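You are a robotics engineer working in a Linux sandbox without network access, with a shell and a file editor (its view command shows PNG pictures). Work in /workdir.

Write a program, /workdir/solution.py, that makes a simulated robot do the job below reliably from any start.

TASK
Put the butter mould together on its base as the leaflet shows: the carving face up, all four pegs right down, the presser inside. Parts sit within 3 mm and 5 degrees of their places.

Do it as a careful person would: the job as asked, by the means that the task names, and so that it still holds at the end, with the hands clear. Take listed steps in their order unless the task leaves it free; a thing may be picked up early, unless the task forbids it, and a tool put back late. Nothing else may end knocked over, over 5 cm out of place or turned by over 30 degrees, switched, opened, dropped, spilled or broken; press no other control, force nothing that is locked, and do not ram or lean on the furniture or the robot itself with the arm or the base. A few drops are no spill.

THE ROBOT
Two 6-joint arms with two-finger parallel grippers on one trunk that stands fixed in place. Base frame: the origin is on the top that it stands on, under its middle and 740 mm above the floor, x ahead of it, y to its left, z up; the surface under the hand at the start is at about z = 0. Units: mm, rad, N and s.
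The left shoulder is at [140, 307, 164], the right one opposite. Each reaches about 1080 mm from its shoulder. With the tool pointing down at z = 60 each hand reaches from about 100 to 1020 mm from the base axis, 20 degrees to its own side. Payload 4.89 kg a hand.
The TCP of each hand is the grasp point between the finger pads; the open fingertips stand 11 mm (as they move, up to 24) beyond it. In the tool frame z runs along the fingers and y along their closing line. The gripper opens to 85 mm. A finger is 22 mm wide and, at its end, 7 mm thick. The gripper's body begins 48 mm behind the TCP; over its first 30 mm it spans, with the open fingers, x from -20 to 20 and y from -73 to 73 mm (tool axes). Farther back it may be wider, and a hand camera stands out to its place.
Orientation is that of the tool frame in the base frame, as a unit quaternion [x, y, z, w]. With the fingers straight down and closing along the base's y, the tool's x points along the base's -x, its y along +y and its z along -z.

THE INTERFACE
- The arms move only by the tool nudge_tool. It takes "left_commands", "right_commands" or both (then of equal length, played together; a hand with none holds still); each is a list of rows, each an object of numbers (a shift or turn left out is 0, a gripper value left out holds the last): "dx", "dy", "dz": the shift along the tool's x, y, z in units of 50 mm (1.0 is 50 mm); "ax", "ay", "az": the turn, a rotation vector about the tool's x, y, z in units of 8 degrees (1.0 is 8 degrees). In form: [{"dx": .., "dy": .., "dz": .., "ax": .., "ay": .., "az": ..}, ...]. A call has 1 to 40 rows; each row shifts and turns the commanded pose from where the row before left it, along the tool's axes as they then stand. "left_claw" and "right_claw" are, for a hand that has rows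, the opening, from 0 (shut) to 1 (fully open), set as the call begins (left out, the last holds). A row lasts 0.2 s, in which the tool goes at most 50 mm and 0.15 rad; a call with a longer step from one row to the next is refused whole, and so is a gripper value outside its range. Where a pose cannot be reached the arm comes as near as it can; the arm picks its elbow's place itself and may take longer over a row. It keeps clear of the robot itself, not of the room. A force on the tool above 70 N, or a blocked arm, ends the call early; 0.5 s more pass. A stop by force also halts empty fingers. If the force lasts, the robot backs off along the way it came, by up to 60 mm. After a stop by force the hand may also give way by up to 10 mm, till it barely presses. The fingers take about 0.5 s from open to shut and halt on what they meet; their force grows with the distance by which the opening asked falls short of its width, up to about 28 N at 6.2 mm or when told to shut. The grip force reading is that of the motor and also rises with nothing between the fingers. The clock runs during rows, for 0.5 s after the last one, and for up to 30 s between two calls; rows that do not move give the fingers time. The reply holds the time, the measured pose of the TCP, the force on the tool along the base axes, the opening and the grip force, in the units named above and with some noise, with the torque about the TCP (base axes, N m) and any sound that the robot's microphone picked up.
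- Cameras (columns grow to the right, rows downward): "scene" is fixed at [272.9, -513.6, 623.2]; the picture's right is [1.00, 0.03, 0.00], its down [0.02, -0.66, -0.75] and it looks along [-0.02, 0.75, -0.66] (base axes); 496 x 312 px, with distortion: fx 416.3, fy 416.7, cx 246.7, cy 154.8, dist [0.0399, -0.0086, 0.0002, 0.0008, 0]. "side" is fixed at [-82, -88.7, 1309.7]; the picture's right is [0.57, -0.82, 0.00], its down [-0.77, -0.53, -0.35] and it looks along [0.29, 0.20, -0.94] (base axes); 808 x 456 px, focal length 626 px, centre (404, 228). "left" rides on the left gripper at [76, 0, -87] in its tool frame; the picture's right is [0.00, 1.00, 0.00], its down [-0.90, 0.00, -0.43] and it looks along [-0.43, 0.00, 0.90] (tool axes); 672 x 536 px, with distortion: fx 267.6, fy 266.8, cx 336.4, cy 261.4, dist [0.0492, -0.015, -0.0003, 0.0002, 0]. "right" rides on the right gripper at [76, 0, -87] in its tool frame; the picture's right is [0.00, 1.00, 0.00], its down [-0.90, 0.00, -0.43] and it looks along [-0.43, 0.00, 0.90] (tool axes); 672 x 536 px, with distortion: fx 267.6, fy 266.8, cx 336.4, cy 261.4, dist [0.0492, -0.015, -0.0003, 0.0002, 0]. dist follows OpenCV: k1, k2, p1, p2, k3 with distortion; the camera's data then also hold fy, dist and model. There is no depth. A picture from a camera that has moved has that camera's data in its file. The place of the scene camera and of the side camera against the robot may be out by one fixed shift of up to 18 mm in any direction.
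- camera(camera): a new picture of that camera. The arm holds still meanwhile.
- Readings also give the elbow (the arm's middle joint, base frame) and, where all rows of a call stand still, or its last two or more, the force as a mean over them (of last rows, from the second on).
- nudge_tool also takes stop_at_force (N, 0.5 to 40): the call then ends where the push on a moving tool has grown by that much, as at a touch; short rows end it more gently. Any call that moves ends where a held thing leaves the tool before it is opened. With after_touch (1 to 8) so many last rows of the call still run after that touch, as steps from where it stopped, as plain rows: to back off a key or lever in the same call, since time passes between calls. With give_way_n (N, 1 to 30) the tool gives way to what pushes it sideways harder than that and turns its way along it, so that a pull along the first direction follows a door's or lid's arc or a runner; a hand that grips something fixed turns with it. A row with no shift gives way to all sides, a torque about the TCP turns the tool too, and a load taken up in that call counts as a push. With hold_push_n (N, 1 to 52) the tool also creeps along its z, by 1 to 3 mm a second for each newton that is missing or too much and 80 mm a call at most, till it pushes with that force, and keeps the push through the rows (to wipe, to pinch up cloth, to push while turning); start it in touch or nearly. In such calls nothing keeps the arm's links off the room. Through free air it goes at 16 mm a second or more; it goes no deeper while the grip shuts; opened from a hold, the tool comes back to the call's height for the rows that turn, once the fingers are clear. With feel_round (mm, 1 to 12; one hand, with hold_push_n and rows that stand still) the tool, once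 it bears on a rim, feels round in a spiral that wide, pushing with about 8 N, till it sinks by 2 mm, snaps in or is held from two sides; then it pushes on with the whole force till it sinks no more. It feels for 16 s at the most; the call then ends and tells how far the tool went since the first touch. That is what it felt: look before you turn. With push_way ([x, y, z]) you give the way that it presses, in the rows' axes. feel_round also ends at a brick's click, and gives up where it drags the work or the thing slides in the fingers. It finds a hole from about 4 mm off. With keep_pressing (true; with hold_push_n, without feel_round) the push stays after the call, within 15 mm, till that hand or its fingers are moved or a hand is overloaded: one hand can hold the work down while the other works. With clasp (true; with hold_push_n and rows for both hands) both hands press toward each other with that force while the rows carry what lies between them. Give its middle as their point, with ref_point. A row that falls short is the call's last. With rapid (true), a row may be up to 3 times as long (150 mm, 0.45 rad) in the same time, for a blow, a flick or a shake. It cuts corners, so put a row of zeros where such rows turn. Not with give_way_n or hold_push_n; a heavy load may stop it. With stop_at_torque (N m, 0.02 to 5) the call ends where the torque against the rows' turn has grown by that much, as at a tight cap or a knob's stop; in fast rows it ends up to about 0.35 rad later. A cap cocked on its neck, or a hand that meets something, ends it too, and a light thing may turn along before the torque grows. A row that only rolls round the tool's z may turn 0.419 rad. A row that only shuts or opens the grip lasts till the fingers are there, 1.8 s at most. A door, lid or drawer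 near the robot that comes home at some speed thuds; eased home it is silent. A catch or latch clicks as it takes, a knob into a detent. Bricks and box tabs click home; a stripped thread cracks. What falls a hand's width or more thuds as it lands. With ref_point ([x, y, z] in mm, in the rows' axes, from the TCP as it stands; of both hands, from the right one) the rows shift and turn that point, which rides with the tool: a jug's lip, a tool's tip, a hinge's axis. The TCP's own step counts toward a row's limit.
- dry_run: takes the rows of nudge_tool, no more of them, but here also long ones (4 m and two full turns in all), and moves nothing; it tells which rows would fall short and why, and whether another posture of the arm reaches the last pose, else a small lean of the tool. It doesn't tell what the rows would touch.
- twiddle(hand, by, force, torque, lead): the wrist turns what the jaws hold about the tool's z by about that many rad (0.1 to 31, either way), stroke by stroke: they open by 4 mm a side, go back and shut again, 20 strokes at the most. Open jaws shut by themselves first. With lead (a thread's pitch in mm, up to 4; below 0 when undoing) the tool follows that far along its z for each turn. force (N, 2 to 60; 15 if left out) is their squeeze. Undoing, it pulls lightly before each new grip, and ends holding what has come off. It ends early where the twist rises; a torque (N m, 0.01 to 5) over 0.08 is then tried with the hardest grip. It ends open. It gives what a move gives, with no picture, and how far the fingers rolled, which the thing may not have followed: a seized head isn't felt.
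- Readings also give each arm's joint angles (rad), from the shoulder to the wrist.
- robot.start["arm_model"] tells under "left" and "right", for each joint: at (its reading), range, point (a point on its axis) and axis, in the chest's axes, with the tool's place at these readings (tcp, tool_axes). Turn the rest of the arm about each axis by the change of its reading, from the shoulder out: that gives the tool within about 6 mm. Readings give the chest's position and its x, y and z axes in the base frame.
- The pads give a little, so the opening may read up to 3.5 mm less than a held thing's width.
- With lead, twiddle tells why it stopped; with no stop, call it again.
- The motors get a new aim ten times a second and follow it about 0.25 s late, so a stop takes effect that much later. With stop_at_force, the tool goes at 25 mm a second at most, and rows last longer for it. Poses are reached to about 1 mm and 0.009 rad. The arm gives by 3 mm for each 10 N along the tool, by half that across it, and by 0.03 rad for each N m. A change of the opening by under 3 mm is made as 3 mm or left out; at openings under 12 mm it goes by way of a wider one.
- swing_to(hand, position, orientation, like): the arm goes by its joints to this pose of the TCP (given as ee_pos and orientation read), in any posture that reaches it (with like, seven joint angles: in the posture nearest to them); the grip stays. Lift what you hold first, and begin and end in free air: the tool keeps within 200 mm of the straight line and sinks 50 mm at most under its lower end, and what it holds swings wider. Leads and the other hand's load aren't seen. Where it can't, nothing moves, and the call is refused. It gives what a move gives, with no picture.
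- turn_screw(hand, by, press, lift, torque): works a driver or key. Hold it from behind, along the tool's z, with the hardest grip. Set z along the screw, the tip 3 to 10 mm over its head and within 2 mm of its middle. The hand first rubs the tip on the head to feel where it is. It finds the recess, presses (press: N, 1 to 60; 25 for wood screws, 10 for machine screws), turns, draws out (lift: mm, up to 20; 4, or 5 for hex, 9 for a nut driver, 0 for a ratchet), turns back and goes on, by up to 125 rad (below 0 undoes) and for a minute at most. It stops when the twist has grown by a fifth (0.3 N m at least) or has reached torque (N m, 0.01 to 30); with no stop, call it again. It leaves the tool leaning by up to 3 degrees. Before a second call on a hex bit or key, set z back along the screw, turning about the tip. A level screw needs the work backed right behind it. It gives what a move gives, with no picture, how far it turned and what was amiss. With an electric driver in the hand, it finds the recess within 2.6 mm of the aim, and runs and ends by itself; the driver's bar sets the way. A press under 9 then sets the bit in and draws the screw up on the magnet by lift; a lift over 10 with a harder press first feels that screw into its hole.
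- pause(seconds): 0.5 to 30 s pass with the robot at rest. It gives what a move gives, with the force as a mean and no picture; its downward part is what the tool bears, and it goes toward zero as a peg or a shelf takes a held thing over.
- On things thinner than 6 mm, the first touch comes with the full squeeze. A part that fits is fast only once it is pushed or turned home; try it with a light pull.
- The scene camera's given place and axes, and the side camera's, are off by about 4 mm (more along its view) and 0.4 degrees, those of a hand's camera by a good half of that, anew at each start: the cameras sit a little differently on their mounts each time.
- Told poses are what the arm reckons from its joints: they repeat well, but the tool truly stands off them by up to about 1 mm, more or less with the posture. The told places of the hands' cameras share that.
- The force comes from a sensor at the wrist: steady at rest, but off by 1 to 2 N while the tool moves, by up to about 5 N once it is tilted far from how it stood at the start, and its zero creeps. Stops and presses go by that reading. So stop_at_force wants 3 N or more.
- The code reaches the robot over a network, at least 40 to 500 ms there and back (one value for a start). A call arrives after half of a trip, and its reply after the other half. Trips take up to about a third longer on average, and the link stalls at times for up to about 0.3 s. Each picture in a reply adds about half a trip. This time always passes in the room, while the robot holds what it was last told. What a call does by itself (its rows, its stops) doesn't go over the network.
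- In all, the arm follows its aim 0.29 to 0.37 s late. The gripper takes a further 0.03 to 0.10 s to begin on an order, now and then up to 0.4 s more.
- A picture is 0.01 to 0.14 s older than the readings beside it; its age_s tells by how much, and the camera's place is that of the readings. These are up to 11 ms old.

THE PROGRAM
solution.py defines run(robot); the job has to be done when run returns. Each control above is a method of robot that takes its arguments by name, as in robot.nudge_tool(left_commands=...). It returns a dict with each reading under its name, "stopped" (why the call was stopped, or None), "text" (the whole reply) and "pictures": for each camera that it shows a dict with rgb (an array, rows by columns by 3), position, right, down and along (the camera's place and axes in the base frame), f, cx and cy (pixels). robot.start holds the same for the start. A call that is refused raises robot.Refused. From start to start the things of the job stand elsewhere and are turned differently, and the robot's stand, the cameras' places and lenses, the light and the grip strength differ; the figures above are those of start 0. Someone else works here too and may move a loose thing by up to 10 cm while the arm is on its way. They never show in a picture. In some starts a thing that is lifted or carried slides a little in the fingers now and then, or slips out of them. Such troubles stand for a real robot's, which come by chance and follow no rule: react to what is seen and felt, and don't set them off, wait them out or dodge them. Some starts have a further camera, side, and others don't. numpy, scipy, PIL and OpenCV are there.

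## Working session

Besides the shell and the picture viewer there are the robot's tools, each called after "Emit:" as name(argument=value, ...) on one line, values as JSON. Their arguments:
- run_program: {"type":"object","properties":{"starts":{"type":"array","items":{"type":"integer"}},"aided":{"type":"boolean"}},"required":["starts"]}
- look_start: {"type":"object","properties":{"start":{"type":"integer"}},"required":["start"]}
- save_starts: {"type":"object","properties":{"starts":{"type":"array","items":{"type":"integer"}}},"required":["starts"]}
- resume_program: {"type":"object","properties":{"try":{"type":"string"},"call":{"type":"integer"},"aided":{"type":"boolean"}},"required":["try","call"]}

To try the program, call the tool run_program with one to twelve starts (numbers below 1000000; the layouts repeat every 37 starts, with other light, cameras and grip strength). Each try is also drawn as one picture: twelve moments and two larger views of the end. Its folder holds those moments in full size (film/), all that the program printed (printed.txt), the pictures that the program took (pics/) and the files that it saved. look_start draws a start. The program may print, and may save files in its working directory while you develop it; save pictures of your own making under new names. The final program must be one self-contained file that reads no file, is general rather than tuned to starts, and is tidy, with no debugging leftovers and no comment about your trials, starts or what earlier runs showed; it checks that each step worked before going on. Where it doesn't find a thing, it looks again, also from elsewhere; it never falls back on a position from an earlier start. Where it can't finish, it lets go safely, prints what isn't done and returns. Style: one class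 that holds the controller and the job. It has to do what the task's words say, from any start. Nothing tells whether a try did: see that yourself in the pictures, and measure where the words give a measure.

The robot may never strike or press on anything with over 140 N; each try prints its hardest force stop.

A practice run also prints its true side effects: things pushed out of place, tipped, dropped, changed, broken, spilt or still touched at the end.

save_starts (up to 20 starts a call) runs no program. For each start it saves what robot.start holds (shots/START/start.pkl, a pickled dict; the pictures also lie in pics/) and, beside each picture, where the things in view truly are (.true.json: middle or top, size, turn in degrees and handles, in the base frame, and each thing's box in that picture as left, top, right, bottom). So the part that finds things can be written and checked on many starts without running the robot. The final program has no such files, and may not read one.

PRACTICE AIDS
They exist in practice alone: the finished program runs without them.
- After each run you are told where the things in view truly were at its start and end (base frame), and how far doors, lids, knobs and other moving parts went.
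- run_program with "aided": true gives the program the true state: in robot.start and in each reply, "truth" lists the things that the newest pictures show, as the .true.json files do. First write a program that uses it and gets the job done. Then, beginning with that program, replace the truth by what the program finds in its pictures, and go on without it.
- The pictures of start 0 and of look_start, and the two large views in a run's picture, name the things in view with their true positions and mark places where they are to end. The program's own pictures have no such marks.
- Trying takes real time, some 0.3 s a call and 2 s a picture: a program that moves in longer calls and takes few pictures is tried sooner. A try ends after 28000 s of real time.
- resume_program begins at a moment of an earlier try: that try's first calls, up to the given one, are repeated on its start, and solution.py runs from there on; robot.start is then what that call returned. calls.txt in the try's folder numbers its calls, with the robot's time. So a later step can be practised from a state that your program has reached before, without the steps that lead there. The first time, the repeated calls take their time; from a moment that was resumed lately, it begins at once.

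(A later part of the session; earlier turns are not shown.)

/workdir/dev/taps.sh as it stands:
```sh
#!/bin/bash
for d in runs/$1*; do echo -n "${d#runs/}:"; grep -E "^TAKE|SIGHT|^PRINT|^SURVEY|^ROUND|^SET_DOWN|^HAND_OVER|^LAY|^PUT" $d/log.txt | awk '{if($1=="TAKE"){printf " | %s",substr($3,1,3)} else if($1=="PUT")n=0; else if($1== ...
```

Emit:
run_program(starts=[102,104,105,106,107,108,109,110], aided=true)

```text
start 102: the program ran to its end; ended at 654 s after 308 calls; force stops 0; side effects: none; picture: runs/038_start102/film.png
truly, at the start (base frame, mm): mould base middle [205.0, 53.0, 13.0], turned -162.0 degrees; carved plate middle [187.0, 277.0, 7.0], turned 158.0 degrees; end board middle [447.0, -200.0, 28.0], turned 26.0 degrees; side board middle [407.0, 249.0, 28.0], turned -100.0 degrees; end board middle [280.0, -137.0, 28.0], turned 118.0 degrees; side board middle [483.0, 202.0, 28.0], turned -69.0 degrees; corner peg middle [373.0, 85.0, 49.0], turned -73.0 degrees; corner peg middle [387.0, 37.0, 49.0], turned -73.0 degrees; corner peg middle [402.0, -11.0, 49.0], turned -73.0 degrees; corner peg middle [417.0, -59.0, 49.0], turned -73.0 degrees; butter presser middle [320.0, -328.0, 42.0], turned -52.0 degrees; leaflet middle [650.0, 66.0, 133.0], turned -86.0 degrees; buttermilk basin middle [650.0, -360.0, 43.0], turned -90.0 degrees; peg block middle [395.0, 13.0, 18.0], turned -73.0 degrees; chicory canister middle [690.0, -680.0, 67.0], turned -82.0 degrees
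truly, at the end (base frame, mm): mould base middle [204.0, 54.0, 13.0], turned -161.0 degrees; carved plate middle [204.0, 54.0, 25.0], turned -161.0 degrees; end board middle [264.0, 74.0, 50.0], turned 109.0 degrees; side board middle [191.0, 90.0, 50.0], turned -161.0 degrees; end board middle [144.0, 34.0, 50.0], turned 109.0 degrees; side board middle [216.0, 18.0, 50.0], turned -162.0 degrees; corner peg middle [156.0, -2.0, 53.0], turned -75.0 degrees; corner peg middle [132.0, 70.0, 53.0], turned -105.0 degrees; corner peg middle [252.0, 110.0, 53.0], turned -105.0 degrees; corner peg middle [276.0, 38.0, 53.0], turned 19.0 degrees; butter presser middle [204.0, 55.0, 74.0], turned 18.0 degrees
The mould is put together.

start 104: the program ran to its end; ended at 1265 s after 536 calls; force stops 0; side effects: none; picture: runs/038_start104/film.png
truly, at the start (base frame, mm): mould base middle [275.0, 129.0, 13.0], turned 11.0 degrees; carved plate middle [39.0, 209.0, 7.0], turned -6.0 degrees; end board middle [159.0, -12.0, 28.0], turned -159.0 degrees; side board middle [338.0, 342.0, 28.0], turned 58.0 degrees; end board middle [66.0, -93.0, 28.0], turned 106.0 degrees; side board middle [447.0, 356.0, 28.0], turned 92.0 degrees; corner peg middle [286.0, -32.0, 49.0], turned -63.0 degrees; corner peg middle [308.0, -77.0, 49.0], turned -63.0 degrees; corner peg middle [331.0, -122.0, 49.0], turned -63.0 degrees; corner peg middle [353.0, -166.0, 49.0], turned -63.0 degrees; butter presser middle [221.0, -272.0, 42.0], turned 153.0 degrees; leaflet middle [568.0, -19.0, 133.0], turned -86.0 degrees; buttermilk basin middle [600.0, -360.0, 43.0], turned -90.0 degrees; chicory canister middle [640.0, -680.0, 67.0], turned -82.0 degrees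; peg block middle [319.0, -99.0, 18.0], turned -63.0 degrees
truly, at the end (base frame, mm): mould base middle [275.0, 129.0, 13.0], turned 11.0 degrees; carved plate middle [275.0, 129.0, 25.0], turned 11.0 degrees; end board middle [213.0, 116.0, 50.0], turned -80.0 degrees; side board middle [269.0, 166.0, 50.0], turned 11.0 degrees; end board middle [338.0, 141.0, 50.0], turned 101.0 degrees; side board middle [283.0, 92.0, 50.0], turned 11.0 degrees; corner peg middle [221.0, 80.0, 53.0], turned -79.0 degrees; corner peg middle [345.0, 104.0, 53.0], turned 102.0 degrees; corner peg middle [330.0, 179.0, 53.0], turned 67.0 degrees; corner peg middle [207.0, 154.0, 53.0], turned -67.0 degrees; butter presser middle [277.0, 129.0, 74.0], turned -169.0 degrees
the side board isn't where it was
the peg has turned in the fingers
the base isn't where it was
the peg has turned in the fingers
the peg doesn't go into its place
the peg had to be put down
The mould is put together.

start 105: the program ran to its end; ended at 602 s after 298 calls; force stops 0; side effects: none; picture: runs/038_start105/film.png
truly, at the start (base frame, mm): mould base middle [301.0, -127.0, 13.0], turned 93.0 degrees; carved plate middle [110.0, -89.0, 7.0], turned 127.0 degrees; end board middle [55.0, -226.0, 28.0], turned -153.0 degrees; side board middle [236.0, 142.0, 28.0], turned -17.0 degrees; end board middle [164.0, -226.0, 28.0], turned -64.0 degrees; side board middle [598.0, 9.0, 28.0], turned -13.0 degrees; corner peg middle [453.0, -250.0, 49.0], turned -97.0 degrees; corner peg middle [447.0, -300.0, 49.0], turned -97.0 degrees; corner peg middle [441.0, -349.0, 49.0], turned -97.0 degrees; corner peg middle [435.0, -399.0, 49.0], turned -97.0 degrees; butter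 presser middle [343.0, -480.0, 42.0], turned -90.0 degrees; buttermilk basin middle [650.0, -610.0, 43.0], turned -90.0 degrees; leaflet middle [630.0, -247.0, 133.0], turned -89.0 degrees; peg block middle [444.0, -324.0, 18.0], turned -97.0 degrees; chicory canister middle [690.0, -930.0, 67.0], turned -82.0 degrees
truly, at the end (base frame, mm): mould base middle [299.0, -126.0, 13.0], turned 92.0 degrees; carved plate middle [299.0, -126.0, 25.0], turned 92.0 degrees; end board middle [295.0, -63.0, 50.0], turned -177.0 degrees; side board middle [337.0, -124.0, 50.0], turned 93.0 degrees; end board middle [301.0, -189.0, 50.0], turned 3.0 degrees; side board middle [260.0, -127.0, 50.0], turned 92.0 degrees; corner peg middle [263.0, -190.0, 53.0], turned -87.0 degrees; corner peg middle [339.0, -187.0, 53.0], turned 3.0 degrees; corner peg middle [257.0, -64.0, 53.0], turned -178.0 degrees; corner peg middle [333.0, -61.0, 53.0], turned -58.0 degrees; butter presser middle [297.0, -126.0, 74.0], turned -88.0 degrees
The mould is put together.

start 106: the program ran to its end; ended at 679 s after 328 calls; force stops 0; side effects: none; picture: runs/038_start106/film.png
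truly, at the start (base frame, mm): mould base middle [317.0, 81.0, 13.0], turned 85.0 degrees; carved plate middle [145.0, 254.0, 7.0], turned 104.0 degrees; end board middle [161.0, -11.0, 28.0], turned -50.0 degrees; side board middle [281.0, 282.0, 28.0], turned -52.0 degrees; end board middle [357.0, -362.0, 28.0], turned 26.0 degrees; side board middle [449.0, 166.0, 28.0], turned -68.0 degrees; corner peg middle [400.0, -96.0, 49.0], turned -78.0 degrees; corner peg middle [411.0, -145.0, 49.0], turned -78.0 degrees; corner peg middle [422.0, -194.0, 49.0], turned -78.0 degrees; corner peg middle [433.0, -243.0, 49.0], turned -78.0 degrees; butter presser middle [210.0, -181.0, 42.0], turned 2.0 degrees; leaflet middle [618.0, 20.0, 133.0], turned -93.0 degrees; buttermilk basin middle [650.0, -410.0, 43.0], turned -90.0 degrees; chicory canister middle [690.0, -730.0, 67.0], turned -82.0 degrees; peg block middle [416.0, -169.0, 18.0], turned -78.0 degrees
truly, at the end (base frame, mm): mould base middle [318.0, 81.0, 13.0], turned 85.0 degrees; carved plate middle [318.0, 80.0, 25.0], turned 85.0 degrees; end board middle [312.0, 17.0, 50.0], turned -5.0 degrees; side board middle [280.0, 84.0, 50.0], turned 85.0 degrees; end board middle [323.0, 143.0, 50.0], turned -5.0 degrees; side board middle [356.0, 77.0, 50.0], turned -95.0 degrees; corner peg middle [350.0, 14.0, 53.0], turned 84.0 degrees; corner peg middle [275.0, 21.0, 53.0], turned -96.0 degrees; corner peg middle [286.0, 146.0, 53.0], turned -155.0 degrees; corner peg middle [361.0, 140.0, 53.0], turned -65.0 degrees; butter presser middle [318.0, 81.0, 74.0], turned 85.0 degrees
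the side board isn't where it was
The mould is put together.

start 107: the program ran to its end; ended at 907 s after 347 calls; force stops 0; side effects: none; picture: runs/038_start107/film.png
truly, at the start (base frame, mm): mould base middle [383.0, 198.0, 13.0], turned 147.0 degrees; carved plate middle [195.0, 416.0, 7.0], turned -169.0 degrees; end board middle [238.0, -28.0, 28.0], turned 167.0 degrees; side board middle [461.0, 443.0, 28.0], turned -77.0 degrees; end board middle [496.0, -92.0, 28.0], turned 80.0 degrees; side board middle [172.0, 108.0, 28.0], turned 60.0 degrees; corner peg middle [411.0, 18.0, 49.0], turned -98.0 degrees; corner peg middle [404.0, -31.0, 49.0], turned -98.0 degrees; corner peg middle [398.0, -81.0, 49.0], turned -98.0 degrees; corner peg middle [391.0, -130.0, 49.0], turned -98.0 degrees; butter presser middle [112.0, -105.0, 42.0], turned -38.0 degrees; buttermilk basin middle [650.0, -310.0, 43.0], turned -90.0 degrees; peg block middle [401.0, -56.0, 18.0], turned -98.0 degrees; leaflet middle [656.0, 188.0, 133.0], turned -92.0 degrees
truly, at the end (base frame, mm): mould base middle [382.0, 197.0, 13.0], turned 147.0 degrees; carved plate middle [383.0, 197.0, 25.0], turned -33.0 degrees; end board middle [435.0, 163.0, 50.0], turned -124.0 degrees; side board middle [404.0, 229.0, 50.0], turned -33.0 degrees; end board middle [330.0, 232.0, 50.0], turned 57.0 degrees; side board middle [362.0, 166.0, 50.0], turned 146.0 degrees; corner peg middle [414.0, 131.0, 53.0], turned -34.0 degrees; corner peg middle [456.0, 194.0, 53.0], turned 145.0 degrees; corner peg middle [309.0, 200.0, 53.0], turned -34.0 degrees; corner peg middle [351.0, 264.0, 53.0], turned -123.0 degrees; butter presser middle [383.0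, 197.0, 74.0], turned 146.0 degrees
the plate has turned in the fingers
The mould is put together.

start 108: the program ran to its end; ended at 785 s after 331 calls; force stops 0; side effects: none; picture: runs/038_start108/film.png
truly, at the start (base frame, mm): mould base middle [315.0, 180.0, 13.0], turned -90.0 degrees; carved plate middle [303.0, 361.0, 7.0], turned 16.0 degrees; end board middle [175.0, 57.0, 28.0], turned 49.0 degrees; side board middle [110.0, 264.0, 28.0], turned 170.0 degrees; end board middle [454.0, 176.0, 28.0], turned -171.0 degrees; side board middle [307.0, 524.0, 28.0], turned 75.0 degrees; corner peg middle [399.0, 22.0, 49.0], turned -129.0 degrees; corner peg middle [367.0, -17.0, 49.0], turned -129.0 degrees; corner peg middle [336.0, -56.0, 49.0], turned -129.0 degrees; corner peg middle [305.0, -95.0, 49.0], turned -129.0 degrees; butter presser middle [327.0, -283.0, 42.0], turned 21.0 degrees; buttermilk basin middle [650.0, -310.0, 43.0], turned -90.0 degrees; leaflet middle [642.0, 190.0, 133.0], turned -96.0 degrees; peg block middle [352.0, -36.0, 18.0], turned -129.0 degrees; butter paddle middle [530.0, 624.0, 7.0], turned 93.0 degrees
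truly, at the end (base frame, mm): mould base middle [317.0, 179.0, 13.0], turned -90.0 degrees; carved plate middle [316.0, 179.0, 25.0], turned -90.0 degrees; end board middle [316.0, 242.0, 50.0], turned 1.0 degrees; side board middle [278.0, 178.0, 50.0], turned -90.0 degrees; end board middle [317.0, 116.0, 50.0], turned -179.0 degrees; side board middle [355.0, 180.0, 50.0], turned -89.0 degrees; corner peg middle [355.0, 116.0, 53.0], turned 178.0 degrees; corner peg middle [279.0, 116.0, 53.0], turned -89.0 degrees; corner peg middle [354.0, 242.0, 53.0], turned -179.0 degrees; corner peg middle [278.0, 242.0, 53.0], turned 1.0 degrees; butter presser middle [318.0, 179.0, 74.0], turned 91.0 degrees
the side board isn't where it was
The mould is put together.

start 109: the program ran to its end; ended at 1087 s after 462 calls; force stops 0; side effects: none; picture: runs/038_start109/film.png
truly, at the start (base frame, mm): mould base middle [282.0, 107.0, 13.0], turned -126.0 degrees; carved plate middle [153.0, 313.0, 7.0], turned -176.0 degrees; end board middle [119.0, -70.0, 28.0], turned 74.0 degrees; side board middle [295.0, 318.0, 28.0], turned 99.0 degrees; end board middle [419.0, -116.0, 28.0], turned -83.0 degrees; side board middle [536.0, 277.0, 28.0], turned 10.0 degrees; corner peg middle [339.0, -65.0, 49.0], turned -91.0 degrees; corner peg middle [338.0, -115.0, 49.0], turned -91.0 degrees; corner peg middle [336.0, -165.0, 49.0], turned -91.0 degrees; corner peg middle [335.0, -215.0, 49.0], turned -91.0 degrees; butter presser middle [216.0, -345.0, 42.0], turned -56.0 degrees; leaflet middle [636.0, -7.0, 133.0], turned -94.0 degrees; buttermilk basin middle [650.0, -410.0, 43.0], turned -90.0 degrees; peg block middle [337.0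, -140.0, 18.0], turned -91.0 degrees; chicory canister middle [690.0, -730.0, 67.0], turned -82.0 degrees
truly, at the end (base frame, mm): mould base middle [283.0, 106.0, 13.0], turned -126.0 degrees; carved plate middle [283.0, 105.0, 25.0], turned 54.0 degrees; end board middle [246.0, 55.0, 50.0], turned 144.0 degrees; side board middle [314.0, 83.0, 50.0], turned -126.0 degrees; end board middle [321.0, 156.0, 50.0], turned 144.0 degrees; side board middle [253.0, 128.0, 50.0], turned 53.0 degrees; corner peg middle [276.0, 32.0, 53.0], turned 143.0 degrees; corner peg middle [215.0, 77.0, 53.0], turned 144.0 degrees; corner peg middle [352.0, 134.0, 53.0], turned 144.0 degrees; corner peg middle [291.0, 179.0, 53.0], turned -36.0 degrees; butter presser middle [283.0, 106.0, 74.0], turned 53.0 degrees
the plate has turned in the fingers
the side board doesn't go into its place
the side board slipped out of the left hand
The mould is put together.

start 110: the program ran to its end; ended at 807 s after 318 calls; force stops 0; side effects: none; picture: runs/038_start110/film.png
truly, at the start (base frame, mm): mould base middle [281.0, 195.0, 13.0], turned 2.0 degrees; carved plate middle [211.0, 482.0, 7.0], turned -154.0 degrees; end board middle [139.0, -87.0, 28.0], turned 171.0 degrees; side board middle [503.0, 365.0, 28.0], turned 77.0 degrees; end board middle [312.0, 87.0, 28.0], turned 1.0 degrees; side board middle [385.0, 380.0, 28.0], turned -8.0 degrees; corner peg middle [473.0, 9.0, 49.0], turned -109.0 degrees; corner peg middle [456.0, -38.0, 49.0], turned -109.0 degrees; corner peg middle [440.0, -85.0, 49.0], turned -109.0 degrees; corner peg middle [424.0, -133.0, 49.0], turned -109.0 degrees; butter presser middle [274.0, -218.0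, 42.0], turned 154.0 degrees; peg block middle [448.0, -62.0, 18.0], turned -109.0 degrees; leaflet middle [657.0, 197.0, 133.0], turned -92.0 degrees; buttermilk basin middle [650.0, -310.0, 43.0], turned -90.0 degrees; butter paddle middle [530.0, 624.0, 7.0], turned 93.0 degrees
truly, at the end (base frame, mm): mould base middle [280.0, 195.0, 13.0], turned 2.0 degrees; carved plate middle [281.0, 195.0, 25.0], turned -178.0 degrees; end board middle [217.0, 192.0, 50.0], turned -88.0 degrees; side board middle [282.0, 157.0, 50.0], turned 2.0 degrees; end board middle [343.0, 197.0, 50.0], turned 92.0 degrees; side board middle [279.0, 233.0, 50.0], turned -178.0 degrees; corner peg middle [219.0, 155.0, 53.0], turned -89.0 degrees; corner peg middle [345.0, 159.0, 53.0], turned 3.0 degrees; corner peg middle [216.0, 230.0, 53.0], turned -88.0 degrees; corner peg middle [342.0, 236.0, 53.0], turned -88.0 degrees; butter presser middle [281.0, 195.0, 74.0], turned -178.0 degrees
the plate slipped out of the left hand
the peg isn't seen to sit right
The mould is put together.
```

```bash
cd /workdir; bash dev/taps.sh 038
```

```text
038_start102: SURVEY | pla 0.1 | end 0.1 | end 0.7 | sid 30.0 -0.1 | sid 0.7 | peg 1.2 | peg 1.7 | peg 1.1 | peg 0.8 | pre 40.8 3.5 -5.0 ROUND [ The mould is put together.]
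038_start104: SURVEY | pla 0.1 | end 0.3 | end 0.1 | sid -0.0 | sid [ the side board isn't where it was] ROUND 0.2 | peg -0.3 | peg -0.2 | peg 0.3 | peg 64.2 63.8 63.6 64.3 64.1 [ the peg has turned in the fingers] ROUND 44.6 44.5 44.4 44.3 67.2 66.9 [ the base isn't where it was] ROUND 65.8 68.4 68.4 [ the peg has turned in the fingers] ROUND 14.5 14.5 14.4 14.6 14.5 14.3 14.4 14.4 [ the peg doesn't go into its place] ROUND LAY_DOWN [ the peg had to be put down] ROUND | peg HAND_OVER 0.0 | pre 36.9 4.6 1.1 ROUND [ The mould is put together.]
038_start105: SURVEY | pla 0.2 | end -0.1 | end 1.3 | sid 0.1 | sid 0.7 | peg -0.0 | peg -0.6 | peg -0.6 | peg -0.6 | pre 37.3 0.2 ROUND [ The mould is put together.]
038_start106: SURVEY | pla 0.1 | end 0.9 | end 1.7 | sid -0.4 | sid [ the side board isn't where it was] ROUND 0.5 | peg 0.3 | peg 0.8 | peg 0.9 | peg 0.5 | pre 38.4 0.1 ROUND [ The mould is put together.]
038_start107: SURVEY | pla [ the plate has turned in the fingers] ROUND HAND_OVER SET_DOWN | pla 0.6 | end 0.1 | end 1.4 | sid 0.2 | sid 0.3 | peg 1.9 | peg 0.3 | peg 64.8 -0.4 | peg 0.9 | pre 38.2 -0.3 ROUND [ The mould is put together.]
038_start108: SURVEY ROUND | pla 0.4 | end 0.3 | end 1.9 | sid 0.3 | sid [ the side board isn't where it was] ROUND 0.4 | peg 0.2 | peg 0.4 | peg 65.3 0.5 | peg 0.3 | pre 39.5 1.4 ROUND [ The mould is put together.]
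038_start109: SURVEY | pla [ the plate has turned in the fingers] ROUND SET_DOWN | pla 0.9 | end 0.8 | end 0.3 | sid 33.0 27.3 32.2 26.5 11.3 11.3 12.7 11.2 [ the side board doesn't go into its place] ROUND SET_DOWN | end 0.4 | sid [ the side board slipped out of the left hand] ROUND | sid -0.0 | sid 3.5 3.0 0.7 | peg 0.4 | peg 0.5 | peg 1.0 | peg 0.5 | pre 38.4 2.1 ROUND [ The mould is put together.]
038_start110: SURVEY | pla [ the plate slipped out of the left hand] ROUND | end 0.2 | end 0.2 | sid -0.0 | sid 0.6 | peg 0.6 [ the peg isn't seen to sit right] ROUND | peg 0.8 | peg -0.3 | peg -1.6 | pre 37.9 2.0 ROUND [ The mould is put together.]
```

```bash
cd /workdir && for s in 104 106 108; do echo "=== $s"; grep -n -B14 -m1 "PRINT the side board isn't" runs/038_start$s/log.txt | cut -c1-190; done
```

```text
=== 104
346-  #156 t358.1 l rows8 {'stop_at': 5.0} pos [294.3  91.9 105.3] F [-0.1 -0.1 -0.6] w 16.0 g 22 
347-  #157 t359.6 l rows3 {'stop_at': 5.0} pos [297.2  92.4 104.9] F [-0.5  0.5 -0.3] w 16.0 g 22 
348-  #158 t364.3 l rows19 {'stop_at': 5.0} pos [293.5  92.  100.2] F [-0.2  0.8 -0.8] w 16.0 g 22 
349-  #159 t366.4 l rows6 {'stop_at': 5.0} pos [292.6  92.   86. ] F [ 0.1  0.6 -0.3] w 16.0 g 22 
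350-  #160 t367.6 l rows2 {'stop_at': 5.0} pos [292.5  93.8  85.9] F [-0.2 -0.2 -0.5] w 16.0 g 21 
351-  #161 t369.9 l rows7 {'stop_at': 5.0} pos [292.3  94.2  79.9] F [ 0.6  0.  -0.5] w 16.0 g 22 
352-  #162 t371.5 l rows6 {'stop_at': 5.0} pos [292.3  93.4  78.4] F [-0.2  0.6  0.5] w 16.0 g 22 in row 5 (left hand): the force on the tool changed by as much
353-  #163 look v45
354-    fit v45 side board a0.85 n124 at [283.32  91.53  21.51] step [ 0.08  0.05 -0.05 -0.02 -0.09  0.  ]
355-    fit v45 base a0.93 n78 at [275.5  128.84  -0.38] step [-0.09 -0.21  0.08 -0.03  0.01 -0.01]
356-    fit v45 base a0.94 n75 at [275.5  128.84  -0.39] step [-0.   -0.   -0.01 -0.02  0.02  0.  ]
357-    fit v45 peg block a0.95 n88 at [320.05 -99.8   -0.23] step [-0.41  0.15  0.14 -0.    0.03 -0.01]
358-    fit v45 plate a0.91 n48 at [275.48 129.55  17.4 ] step [-0.1  -1.18 -0.03  0.    0.01 -0.25]
359-    fit v45 side board a0.28 n90 at [268.45 167.2   20.96] step [-0.17  1.46 -0.01  0.01  0.01  2.  ]
360:PRINT the side board isn't where it was
=== 106
369-  #153 t322.2 l rows8 {'stop_at': 5.0} pos [279.3  95.1 114.1] F [ 0.7  0.3 -0.1] w 16.0 g 30 
370-  #154 t324.6 l rows8 {'stop_at': 5.0} pos [278.4  94.3 105.8] F [ 0.2  0.2 -0.1] w 16.0 g 29 
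371-  #155 t326.1 l rows4 {'stop_at': 5.0} pos [278.7  97.  106.6] F [ 0.6  0.1 -0.5] w 16.0 g 30 
372-  #156 t330.8 l rows20 {'stop_at': 5.0} pos [279.1  94.4 101.8] F [ 0.1  1.  -0.1] w 16.0 g 30 
373-  #157 t332.8 l rows6 {'stop_at': 5.0} pos [278.   93.3  87.5] F [ 0.4  0.4 -0.1] w 16.0 g 30 
374-  #158 t334.1 l rows3 {'stop_at': 5.0} pos [280.5  93.4  87.1] F [-0.1  0.2 -0.5] w 16.0 g 29 
375-  #159 t336.3 l rows7 {'stop_at': 5.0} pos [281.   92.4  81. ] F [ 0.7  1.2 -0.3] w 16.0 g 29 
376-  #160 t338.3 l rows6 {'stop_at': 5.0} pos [280.8  92.7  79. ] F [0.7 0.7 0. ] w 16.0 g 30 in row 6 (left hand): the force on the tool changed by as much
377-  #161 look v45
378-    fit v45 side board a0.88 n113 at [281.33  82.83  21.33] step [ 0.08  0.01 -0.03  0.01 -0.11 -0.04]
379-    fit v45 base a0.93 n76 at [318.09  80.23  -0.87] step [ 0.18 -0.22 -0.18  0.04 -0.01 -0.06]
380-    fit v45 base a0.94 n75 at [318.09  80.22  -0.9 ] step [-0.01  0.   -0.03  0.02  0.01 -0.  ]
381-    fit v45 plate a0.89 n48 at [318.81  80.07  17.2 ] step [-0.27 -0.32 -0.03  0.01 -0.01 -0.04]
382-    fit v45 side board a0.30 n92 at [357.07  76.82  20.03] step [-0.07 -1.04 -0.04 -0.02 -0.   -1.63]
383:PRINT the side board isn't where it was
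=== 108
379-    fit v48 base a0.69 n86 at [319.28 179.78  -0.04] step [-0.1  -1.62  0.   -0.    0.   -0.04]
380-    fit v48 base a0.69 n86 at [319.28 179.78  -0.04] step [ 0. -0. -0. -0.  0. -0.]
381-    fit v48 plate a0.50 n79 at [320.61 179.09  18.15] step [ 0.35  1.15 -0.04 -0.   -0.01  0.11]
382-    fit v48 side board a0.46 n148 at [279.51 179.76  21.35] step [-0.51 -2.   -0.13 -0.01 -0.01  1.23]
383-    fit v48 end board a0.76 n16 at [319.   242.59  22.19] step [-0.   -0.14 -0.    0.   -0.   -0.72]
384-    fit v48 end board a0.59 n39 at [320.03 117.05  21.8 ] step [-0.53 -0.54 -0.08  0.    0.    0.39]
385-    SIGHT side board h 97.5 [-0.13  1.74 97.28  0.49  0.18  0.1 ]
386-  #163 t417.8 l rows6  pos [357.  189.9 124.8] F [-0.4 -0.1 -0.2] w 16.0 g 37 
387-  #164 look v49
388-    fit v49 side board a0.86 n124 at [357.6  180.17  68.22] step [ 0.15  0.02 -0.22  0.   -0.16  0.03]
389-    fit v49 base a0.64 n79 at [319.04 179.62  -0.04] step [-0.16  0.24  0.    0.01 -0.01  0.01]
390-    fit v49 base a0.65 n79 at [319.04 179.62  -0.04] step [ 0.    0.    0.    0.01 -0.01 -0.  ]
391-    fit v49 plate a0.91 n48 at [316.84 179.36  18.15] step [-0.11 -2.37 -0.05  0.    0.   -0.14]
392-    fit v49 side board a0.24 n115 at [280.   179.78  21.8 ] step [-0.69 -1.26  0.31 -0.01  0.02  1.23]
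393:PRINT the side board isn't where it was
```

```bash
cd /workdir && for s in 107 109; do echo "=== $s"; grep -n -B22 -m1 "PRINT the plate has" runs/038_start$s/log.txt | cut -c1-190; done
```

```text
=== 107
62-TRAVEL right
63-  #31 t113.3 l rows11  pos [168.7 285.6 695.8] F [ 1.  -0.3 -0.3] w 85.3 g 0 
64-  #32 t118.2 r rows19  pos [208.9 418.4 143.1] F [-0.3  0.6  0.4] w 85.3 g 0 
65-  #33 t120.3 r rows4 {'right_c': 0.81} pos [208.9 418.3 143.1] F [-0.4  0.4  0.7] w 69.2 g 0 
66-  #34 look v12
67-    fit v12 plate a0.67 n166 at [195.42 415.19  -0.22] step [-0.32 -0.38 -0.37  0.   -0.    0.58]
68-    RIVAL plate a0.67->0.88 n163 [-3.58  0.03  0.42 -0.01  0.02 -0.1 ]
69-  #35 t123.6 r rows7  pos [205.5 417.4  61.5] F [0.  0.2 0.6] w 69.2 g 0 
70-  #36 look v13
71-    fit v13 plate a0.88 n164 at [191.72 414.7    0.73] step [-0.14  0.2   0.53 -0.02  0.01 -0.1 ]
72-  #37 t126.0 r rows3  pos [205.6 417.6  55.6] F [-0.2  0.7  0.4] w 69.2 g 0 
73-  #38 t129.8 r rows13 {'stop_at': 5.0} pos [206.5 418.1  25.6] F [-0.3  0.7  0.2] w 69.2 g 0 
74-  #39 t131.9 r rows4 {'right_c': 0.0} pos [206.4 418.   25.8] F [-0.5  0.   0.6] w 58.8 g 40 
75-  #40 look v14
76-    fit v14 plate a0.52 n140 at [187.09 415.1    1.22] step [-0.9   0.27 -0.09 -0.03 -0.18 -0.13]
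77-  #41 t136.3 r rows13  pos [202.7 418.  144.8] F [-0.3  0.3 -0.9] w 58.8 g 40 
78-PUT right
79-TRAVEL right
80-  #42 t139.9 r rows12  pos [394.9 187.4 143.4] F [-0.4  1.1 -0.2] w 58.8 g 40 
81-  #43 look v15
82-    fit v15 plate a0.02 n168 at [377.86 197.22 118.92] step [-0.01  0.02  0.03  0.01  0.   -0.01]
83-    TRACE plate a0.02->0.74 n95 [ 21.35  -0.06   1.53   0.   -51.7    0.07]
84:PRINT the plate has turned in the fingers
=== 109
63-  #31 t102.8 l rows21  pos [  1.7 582.6 696.4] F [0.5 0.4 0.1] w 85.2 g 0 
64-  #32 t106.9 r rows16  pos [182.1 314.3 143.9] F [0.  0.2 0.4] w 85.2 g 0 
65-  #33 t108.7 r rows4 {'right_c': 0.81} pos [182.1 314.2 144. ] F [0.  0.1 0.6] w 69.2 g 0 
66-  #34 look v12
67-    fit v12 side board a0.84 n232 at [295.86 318.17   0.22] step [ 0.65 -0.78 -0.34 -0.02  0.    0.07]
68-    fit v12 plate a0.86 n184 at [153.17 312.45   0.11] step [ 0.08  0.42 -0.75  0.   -0.03 -0.01]
69-  #35 t111.5 r rows7  pos [182.1 314.6  61.7] F [-0.1  0.7 -0.5] w 69.2 g 0 
70-  #36 look v13
71-    fit v13 plate a0.91 n185 at [153.05 312.59   0.21] step [-0.1   0.14  0.1  -0.03  0.09  0.19]
72-  #37 t113.4 r rows3  pos [182.1 314.8  55.5] F [-0.2 -0.1 -0.2] w 69.2 g 0 
73-  #38 t116.9 r rows13 {'stop_at': 5.0} pos [183.  315.2  25.6] F [ 0.4 -0.1 -0.1] w 69.2 g 0 
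74-  #39 t118.9 r rows4 {'right_c': 0.0} pos [183.  315.2  25.9] F [0.1 0.5 2.7] w 58.8 g 35 
75-  #40 look v14
76-    fit v14 plate a0.83 n169 at [153.42 312.74   0.79] step [-0.14  0.13  0.03  0.06 -0.01 -0.04]
77-  #41 t122.8 r rows13  pos [183.6 315.4 145.6] F [-0.1  0.6 -1.2] w 59.5 g 35 
78-PUT right
79-TRAVEL right
80-  #42 t128.8 r rows25  pos [264.1  81.8 145.6] F [-0.6  0.4 -0.8] w 58.8 g 36 
81-  #43 look v15
82-    fit v15 plate a0.05 n169 at [282.13 106.33 120.38] step [0.   0.05 0.01 0.01 0.01 0.  ]
83-    RIVAL plate a0.05->0.14 n173 [-0.03  0.01 -5.69 -0.05 -0.02 -0.11]
84-    TRACE plate a0.14->0.87 n158 [ 11.7   -0.88 -11.54  -1.24 -33.39   0.16]
85:PRINT the plate has turned in the fingers
```

```bash
cd /workdir && cat src/e_zgrasps.py; cat src/b_parts.py
```

```text
# ---------------------------------------------------------------------------------------------
# Choosing grasps

CRUISE_HEIGHT = 120.0
FINGER_ROOM, HANDOVER_ROOM = 10.0, 16.0
STAND_OFF, HANDOVER_STAND_OFF = 36.0, 140.0
STEEPEST = np.radians(55)
HAND_GAP = 8.0


@functools.cache
def grasps(kind):
    """The ways to hold a part, each with its tool pose in the part's frame, its width and a cost."""
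    shape, found = KINDS[kind], []
    for rank, faces in enumerate(shape.pinches):
        balls = hand_balls(faces.width)
        for slide, closing, pitch, depth in itertools.product(
                faces.slides, faces.closing, np.radians(np.arange(-180, 180, 15)), faces.depths):
            tool = backed(flat_pose(slide, 0, faces.height) @ closing @ tool_down(0, 0, 0, 0, pitch),
                          tip_reach(faces.width) - depth)
            if (box_distance(carry(tool, balls[:, :3]), shape.boxes) - balls[:, 3]).min() > -0.5:
                cost = 12 * rank + abs(slide) / 5 + 2.5 * (6 - depth)
                # The hand's camera has to see both ends of a part to tell how it lies in the fingers.
                ends = carry(inv(tool), grid(np.ptp(shape.edges[:, 0]) / 2 * np.array(SIGNS), [0], [faces.height]))
                cost += 5 * (ends[:, 0].min() < -65) + 8 * (ends[:, 0].min() < -75 or ends[:, 0].max() > 100)
                found.append(Record(tool=tool, width=faces.width, cost=cost))
    return found


def reach_path(tool):
    """The empty hand's poses from a grasp back along the fingers, then up to cruising height."""
    clear = backed(tool, STAND_OFF)
    rise = max(0, CRUISE_HEIGHT - bottom(placed(clear, hand_balls(40))))
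    return [tool, backed(tool, STAND_OFF / 2), clear, raised(clear, rise / 2), raised(clear, rise)]


def lift_path(kind, pose, grasp):
    """The loaded hand's poses up to cruising height, round the bracket if the part is under that."""
    balls = np.vstack([part_balls(kind, pose), placed(pose @ grasp.tool, hand_balls(grasp.width))])
    shadow = carry(pose, KINDS[kind].edges[:, :3]) * [1, 1, 0] + BRACKET[0][2, 3] * UP
    shifts = sorted(grid((0, 15, 30, 45), (0, 15, -15, 30, -30, 45, -45), [0]), key=norm)
    shift = next((shift for shift in shifts if box_distance(shadow + shift, [BRACKET]).min() > 6), shifts[0])
    tool, heights = pose @ grasp.tool, np.linspace(20, max(20, CRUISE_HEIGHT - bottom(balls)), 5)
    return [tool, raised(tool, 20)] + [flat_pose(*shift[:2], height) @ tool for height in heights]


def leeway(hand, joints, boxes):
    """How far an arm can turn from here before its low shoulder sweeps a tall thing, and the
    postures within that range in which it can wait out of the way."""
    postures = joints + grid(np.linspace(-6, 6, 401), *5 * [[0]])
    gaps = box_distance(arm_body(hand, postures * [1, 0, 1, 1, 1, 1])[1][:, UPPER_LINK, 0], boxes)
    blocked = postures[gaps < min(LINK_RADII[UPPER_LINK] + TRAVEL_GAP, gaps[200] - 0.1), 0]
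    low, high = blocked[blocked < joints[0]].max(initial=-6), blocked[blocked > joints[0]].min(initial=6)
    roomy = room_gap(hand, PARKS, hand_balls(FULL_OPENING), boxes)[0] > TRAVEL_GAP
    return Record(joints=joints, low=low, high=high, parks=PARKS[roomy & (low < PARKS[:, 0]) & (PARKS[:, 0] < high)])


def tightness(hand, tools, grasp, kind, room):
    """A cost for how tight these tool poses are with the other arm parked; infinite if they can't be had."""
    joints = np.array([solve_arm(hand, tool) for tool in tools])
    if not room.leeway[hand].low < joints[:, 0].min() <= joints[:, 0].max() < room.leeway[hand].high:
        return np.inf
    balls = np.vstack([hand_balls(grasp.width + FINGER_ROOM), hand_balls(grasp.width)[:3]])
    gap = room_gap(hand, joints, balls, room.boxes)[0].min()
    if gap < 0.5:
        return np.inf
    balls = np.vstack([balls, part_balls(kind, inv(grasp.tool))])
    body = -np.inf
    for park in room.leeway[OTHER[hand]].parks:
        body = max(body, body_gap(hand, joints, park, balls).min())
        if body > 20:
            break
    return np.inf if body < 0 else max(0, 5 - gap) * 2 + max(0, 20 - body) / 2


def awkwardness(hand, kind, pose, grasp, room):
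    """The cost of taking or leaving a part at this pose with this grasp."""
    balls = placed(pose @ grasp.tool, hand_balls(grasp.width + FINGER_ROOM))
    if (box_distance(balls[:, :3], room.boxes) - balls[:, 3]).min() < 0.5:
        return np.inf
    return tightness(hand, reach_path(pose @ grasp.tool) + lift_path(kind, pose, grasp)[1:], grasp, kind, room)


def effort(start, goal):
    return np.abs(goal - start) @ JOINT_LEVER / 1500


def best_leave(hand, kind, grasp, start, targets, room, limit=np.inf):
    """The cheapest pose, of those that look like one of the targets, at which to leave a held part."""
    poses = [target @ turn for target in targets for turn in alike(kind) if tilt(target @ grasp.tool) < STEEPEST]
    costs = [20 * tilt(pose @ grasp.tool) + effort(start, solve_arm(hand, pose @ grasp.tool)) for pose in poses]
    best = None
    for index in np.argsort(costs)[:16]:
        if costs[index] + 1 < limit:
            cost = costs[index] + awkwardness(hand, kind, poses[index], grasp, room)
            if cost < limit:
                best, limit = Record(cost=cost, pose=poses[index]), cost
    return best


def best_take(kind, pose, room, sequel):
    """The cheapest hand and grasp for taking a part at this pose, or None.

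    sequel(hand, grasp, joints at the grasp, highest cost) plans what is to be done with it then."""
    options = [(grasp.cost + 20 * tilt(pose @ grasp.tool), grasp) for grasp in grasps(kind)
               if tilt(pose @ grasp.tool) < STEEPEST]
    best, limit = None, np.inf
    for (cost, grasp), hand in itertools.product(sorted(options, key=lambda option: option[0]), HANDS):
        if cost + 5 > limit:
            break
        start = solve_arm(hand, pose @ grasp.tool)
        cost += effort(room.leeway[hand].joints, start) + awkwardness(hand, kind, pose, grasp, room)
        rest = sequel(hand, grasp, start, limit - cost) if cost < limit else None
        if rest:
            best, limit = Record(hand=hand, grasp=grasp), cost + rest.cost
    return best


def meeting(giver, kind, held, grasp, spots, room):
    """A pose of a part at which both hands, leaning toward each other, can hold it; or None."""
    taker = OTHER[giver]
    up, across = -(held.tool + grasp.tool)[:3, 2], (grasp.tool - held.tool)[:3, 2] * MIRROR[taker][1]
    turn = Rotation.align_vectors([UP, (0, 1, 0)], [up, across])[0].as_rotvec()
    for spot, yaw in itertools.product(spots, np.radians((0, 30, -30, 60, -60, 90, -90))):
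        pose = flat_pose(*spot, CRUISE_HEIGHT + 15, yaw) @ resting(kind, turn)
        near, far = ([solve_arm(hand, backed(pose @ hold.tool, distance))
                      for hand, hold in ((giver, held), (taker, grasp))] for distance in (0, HANDOVER_STAND_OFF))
        if np.isnan([near, far]).any():
            continue
        arms = [arm_body(hand, joints)[1][:, :HAND_LINKS[1]] for hand, joints in zip((giver, taker), near)]
        radii = LINK_RADII[:HAND_LINKS[1]]
        if capsule_gap(arms[0], radii, arms[1][0], radii) > 40 and all(
                body_gap(hand, far[i], near[1 - i], hand_balls(hold.width)) > 0
                and tightness(hand, [pose @ hold.tool], hold, kind, room) < 8
                for i, (hand, hold) in enumerate(((giver, held), (taker, grasp)))):
            return pose
    return None


def best_handover(giver, kind, held, spots, room, limit=np.inf):
    """The most upright grasp with which the other hand can take a held part over, and where; or None."""
    own = placed(held.tool, hand_balls(held.width + HANDOVER_ROOM))
    steepest = max(tilt(held.tool) - 0.5, 0.8)
    options = [(grasp.cost + 40 * tilt(grasp.tool), grasp) for grasp in grasps(kind)
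               if tilt(grasp.tool) < steepest and -0.3 < held.tool[:3, 2] @ grasp.tool[:3, 2] < 0.55]
    for cost, grasp in sorted((option for option in options if option[0] < limit), key=lambda option: option[0]):
        other = placed(grasp.tool, hand_balls(grasp.width + HANDOVER_ROOM))
        if (norm(own[:, None, :3] - other[:, :3], axis=2) - own[:, 3:] - other[:, 3]).min() > HAND_GAP:
            pose = meeting(giver, kind, held, grasp, spots, room)
            if pose is not None:
                return Record(cost=cost, grasp=grasp, pose=pose)
    return None

# ---------------------------------------------------------------------------------------------
# The things on the table: solid boxes for clearance and hiding, edges for measuring

def box(x, y, z):
    """A box given by three ranges; a single number stands for plus and minus that."""
    low, high = np.array([(-r, r) if np.isscalar(r) else r for r in (x, y, z)], float).T
    return make_pose((low + high) / 2), (high - low) / 2


def line(a, b, spacing=3.0):
    """Rows of point and direction along a straight edge."""
    a, b = np.array(a, float), np.array(b, float)
    length = norm(b - a)
    count = max(2, int(length / spacing))
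    shares = np.linspace(2, length - 2, count) / length
    return np.c_[a + shares[:, None] * (b - a), np.tile((b - a) / length, (count, 1))]


def rim(half_x, half_y, z, spacing=3.0):
    corners = [(half_x, half_y, z), (-half_x, half_y, z), (-half_x, -half_y, z), (half_x, -half_y, z)]
    return np.vstack([line(corners[i - 1], corners[i], spacing) for i in range(4)])


def circle(x, y, z, radius, count=20):
    angles = np.arange(count) * 2 * np.pi / count
    cos, sin, zero = np.cos(angles), np.sin(angles), np.zeros(count)
    return np.c_[x + radius * cos, y + radius * sin, z + zero, -sin, cos, zero]


def flank(radius, low, high):
    """Rows of radius, height and the normal's slope along the side of a turned shape."""
    return grid([radius], np.arange(low, high, 2.0), [0])


def rounding(radius, height, size, sign):
    """The same for a rounded upper (+1) or lower (-1) corner of a turned shape."""
    slopes = np.radians(np.arange(2, 60, 2.0)) * sign
    return np.c_[radius - size * (1 - np.cos(slopes)), height + size * (np.sin(slopes) - sign), slopes]


def post(radius, low, high):
    """Two crossed boxes that nearly fill a cylinder."""
    pose, half = box(0.7 * radius, 0.7 * radius, (low, high))
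    return [(pose, half), (pose @ flat_pose(0, 0, 0, np.pi / 4), half)]


def petal_edges():
    sides = np.vstack([line((8.5, y, 14), (16.5, y, 14)) for y in (2.25, -2.25)])
    turns = [flat_pose(0, 0, 0, angle) for angle in np.arange(12) * np.pi / 6]
    return np.vstack([np.c_[carry(turn, sides[:, :3]), carry(turn, sides[:, 3:])] for turn in turns])


def slab_edges(half_x, half_y, low, high, spacing=3.0):
    posts = [line((x, y, low), (x, y, high)) for x, y in grid((half_x, -half_x), (half_y, -half_y))]
    return np.vstack([rim(half_x, half_y, low, spacing), rim(half_x, half_y, high, spacing), *posts])


def board_edges(half_profile):
    profile = half_profile + [(-x, z) for x, z in reversed(half_profile)]
    edges = []
    for (x0, z0), (x1, z1) in zip(profile, profile[1:] + profile[:1]):
        edges += [line((x0, y, z0), (x1, y, z1)) for y in (8, -8)] + [line((x0, -8, z0), (x0, 8, z0), 2)]
    return np.vstack(edges)


def frame_boxes(inner_x, inner_y, height):
    """The base's material round a recess."""
    return ([box(x, 70, (0, height)) for x in ((inner_x, 100), (-100, -inner_x))]
            + [box(100, y, (0, height)) for y in ((inner_y, 70), (-70, -inner_y))])


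def pinch(width, closing, height, slides=(0,), depths=(6, 3, 0, -3)):
    """Two opposite faces to take a part by: their distance, the turns that lay the fingers' closing
    line across them, the places on them, and how far beyond such a place the fingertips may stand."""
    return Record(width=width, closing=closing, height=height, slides=slides, depths=depths)


ACROSS = [flat_pose(0, 0, 0, yaw) for yaw in (0, np.pi)]
ALONG = [flat_pose(0, 0, 0, sign * np.pi / 2) for sign in SIGNS]
AROUND = [flat_pose(0, 0, 0, yaw) for yaw in np.arange(12) * np.pi / 6]
UPRIGHT = [make_pose(turn=(sign * np.pi / 2, 0, 0)) for sign in SIGNS]

POCKET_Z, SEAT_Z, BOARD_HEIGHT, PEG_SHAFT = 18.0, 22.0, 55.0, 65.0
HOLE_RADIUS = 4.6
HOLES = grid((63, -63), (38, -38))
BLOCK_HOLES = [flat_pose(x, 0, 8) for x in (-75, -25, 25, 75)]
LEAFLET_LEAN = make_pose(turn=(-np.radians(28), 0, 0))

# foot: half of the underside's size; stances: the turns about x and y, in degrees, in which it can rest;
# slack: how far above its seat a seated part may be measured
KINDS = {
    "base": Record(
        height=26, stances=[(0, 0)],
        boxes=[box(100, 70, (0, POCKET_Z)), *frame_boxes(71.8, 46.8, 26), *frame_boxes(55.2, 30.2, SEAT_Z)],
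        edges=np.vstack([slab_edges(100, 70, 0, 26, 4), rim(71.8, 46.8, 26), rim(55.2, 30.2, SEAT_Z),
                         *(circle(x, y, SEAT_Z, HOLE_RADIUS) for x, y in HOLES)])),
    "plate": Record(
        height=14, foot=(54.5, 29.5), stances=[(0, 0), (180, 0), (90, 0)], slack=1.8,
        pinches=[pinch(59, ACROSS, 11.5, (0, 15, -15, 30, -30)), pinch(14, UPRIGHT, 7, (35, -35), [6])],
        boxes=[box(54.3, 29.3, (0.4, 13.6))],
        edges=np.vstack([slab_edges(54.3, 29.3, 0.4, 13.6), petal_edges()])),
    "end board": Record(
        height=BOARD_HEIGHT, foot=(46, 8), stances=[(0, 0), (90, 0), (180, 0)], slack=2.2,
        pinches=[pinch(16, ACROSS, 38, (0, 15, -15), [6]), pinch(59, ALONG, 42),
                 pinch(55, UPRIGHT, 27.5, (0, 20, -20)), pinch(16, ACROSS, 17, (0, 30, -30), [6])],
        boxes=[box(46, 8, (0, 27.3)), box(29.5, 8, (0, BOARD_HEIGHT))],
        edges=np.vstack([board_edges([(46, 0), (46, 27.3), (29.5, 27.3), (29.5, BOARD_HEIGHT)]),
                         *(circle(x, 0, 27.3, HOLE_RADIUS) for x in (38, -38))])),
    "side board": Record(
        height=BOARD_HEIGHT, foot=(54.5, 8), stances=[(0, 0), (90, 0), (180, 0)], slack=2.2,
        pinches=[pinch(16, ACROSS, 38, (0, 10, -10, 25, -25, 40, -40), [6]),
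                 pinch(55, UPRIGHT, 27.5, (0, 20, -20, 35, -35)), pinch(16, ACROSS, 17, (0, 35, -35), [6])],
        boxes=[box(54.5, 8, (0, BOARD_HEIGHT)), box(71, 8, (27.7, BOARD_HEIGHT))],
        edges=np.vstack([board_edges([(54.5, 0), (54.5, 27.7), (71, 27.7), (71, BOARD_HEIGHT)]),
                         *(circle(x, 0, BOARD_HEIGHT, HOLE_RADIUS) for x in (63, -63))])),
    "peg": Record(
        height=81, foot=(0, 0), stances=[(87, 0)], slack=4.5,
        pinches=[pinch(15, AROUND, 74, depths=(6, 3)), pinch(8, AROUND, 28, depths=(6, 3))],
        boxes=post(4, 0, PEG_SHAFT) + post(7.5, PEG_SHAFT, 80),
        edges=circle(0, 0, 0.3, 3.8, 36),
        turned=np.vstack([flank(4, 2, PEG_SHAFT), flank(7.5, PEG_SHAFT + 1, 77),
                          rounding(7.5, PEG_SHAFT, 0.5, -1), rounding(7.5, 81, 3.3, 1)])),
    "presser": Record(
        height=84, foot=(54, 29), stances=[(0, 0), (101, 0), (0, 120)], slack=3.0,
        pinches=[pinch(32, AROUND, 66, depths=[6]), pinch(18, AROUND, 32, depths=[6]),
                 pinch(12, UPRIGHT, 6, (35, -35), [6])],
        boxes=[box(53.8, 28.8, (0.4, 11.6))] + post(9, 12, 60) + post(16, 60, 82),
        edges=slab_edges(53.8, 28.8, 0.4, 11.6),
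        turned=np.vstack([flank(9, 24, 56), flank(16, 64, 78), rounding(16, 84, 6, 1)])),
    "peg block": Record(
        height=36, stances=[(0, 0)], boxes=[box(100, 25, (0, 36))], edges=slab_edges(100, 25, 0, 36, 4)),
    "carving": Record(height=14, boxes=[], edges=petal_edges()),
    "leaflet": Record(
        boxes=[(LEAFLET_LEAN @ make_pose((0, 25, 149)), np.array([210, 25, 149.0])),
               box(210, (50, 195), (0, 100)), box(210, (135, 195), (0, 265))]),
    "open fingers": Record(
        boxes=[],
        edges=np.vstack([edge for y in (42.5, -42.5) for edge in (
            line((-10.5, y, 4), (-10.5, y, -10), 2), line((9, y, 10.4), (-9, y, 10.4), 2),
            line((11, y, 7.35), (11, 1.19 * y, 7.35), 1))])),
}


def solid_of(things):
    """The boxes of these things in the base frame."""
    return [(thing.pose @ pose, half) for thing in things for pose, half in KINDS[thing.kind].boxes]


def box_distance(points, boxes):
    """How far each point is outside the nearest box (negative inside)."""
    to_box = inv(np.array([pose for pose, _ in boxes]))
    halves = np.array([half for _, half in boxes])
    x, y, z = (np.abs(points @ to_box[:, i, :3].T + to_box[:, i, 3]) - halves[:, i] for i in range(3))
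    outside = np.sqrt(np.maximum(x, 0) ** 2 + np.maximum(y, 0) ** 2 + np.maximum(z, 0) ** 2)
    return (outside + np.minimum(np.maximum(np.maximum(x, y), z), 0)).min(-1)


def part_balls(kind, pose):
    """Rows of centre and radius that outline a part at this pose."""
    shape = KINDS[kind]
    balls = [(*point, 0) for point in shape.edges[::5, :3]]
    balls += [(0, 0, height, radius) for radius, height, slope in getattr(shape, "turned", [])[::3] if not slope]
    return placed(pose, np.array(balls))


def placed(pose, balls):
    return np.c_[carry(pose, balls[:, :3]), balls[:, 3]]


def bottom(balls):
    return (balls[:, 2] - balls[:, 3]).min()


def middle(thing):
    return carry(thing.pose, KINDS[thing.kind].height / 2 * UP)


def resting(kind, turn):
    """The pose of a thing that is turned so and touches the table, its middle over the origin."""
    pose = make_pose(turn=turn) @ flat_pose(0, 0, -KINDS[kind].height / 2)
    return raised(pose, -bottom(part_balls(kind, pose)))


def upended(kind):
    """The turn that swaps a thing's top and bottom."""
    return make_pose(KINDS[kind].height * UP, (np.pi, 0, 0))


def upright_peg(thing):
    return thing.kind == "peg" and thing.pose[2, 2] > 0.99


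def alike(kind):
    """The turns of a thing that leave it looking the same."""
    return AROUND if kind == "peg" else ACROSS


def seats(kind):
    """Where the leaflet puts parts of this kind, in the frame of the mould's base."""
    return {
        "plate": [flat_pose(0, 0, POCKET_Z)],
        "end board": [flat_pose(63 * sign, 0, SEAT_Z, np.pi / 2) for sign in SIGNS],
        "side board": [flat_pose(0, 38 * sign, SEAT_Z) for sign in SIGNS],
        "peg": [flat_pose(x, y, SEAT_Z + BOARD_HEIGHT - PEG_SHAFT) for x, y in HOLES],
        "presser": [flat_pose(0, 0, POCKET_Z + KINDS["plate"].height)],
    }[kind]


def misfit(kind, seat, pose):
    """How far a part's ends are beside their places, how high its highest corner is, and its lean."""
    offset, foot = inv(seat) @ pose, KINDS[kind].foot
    return (norm(offset[:2, 3]) + foot[0] * abs(offset[1, 0]), offset[2, 3] + np.abs(offset[2, :2]) @ foot,
            np.arccos(min(offset[2, 2], 1)))
```

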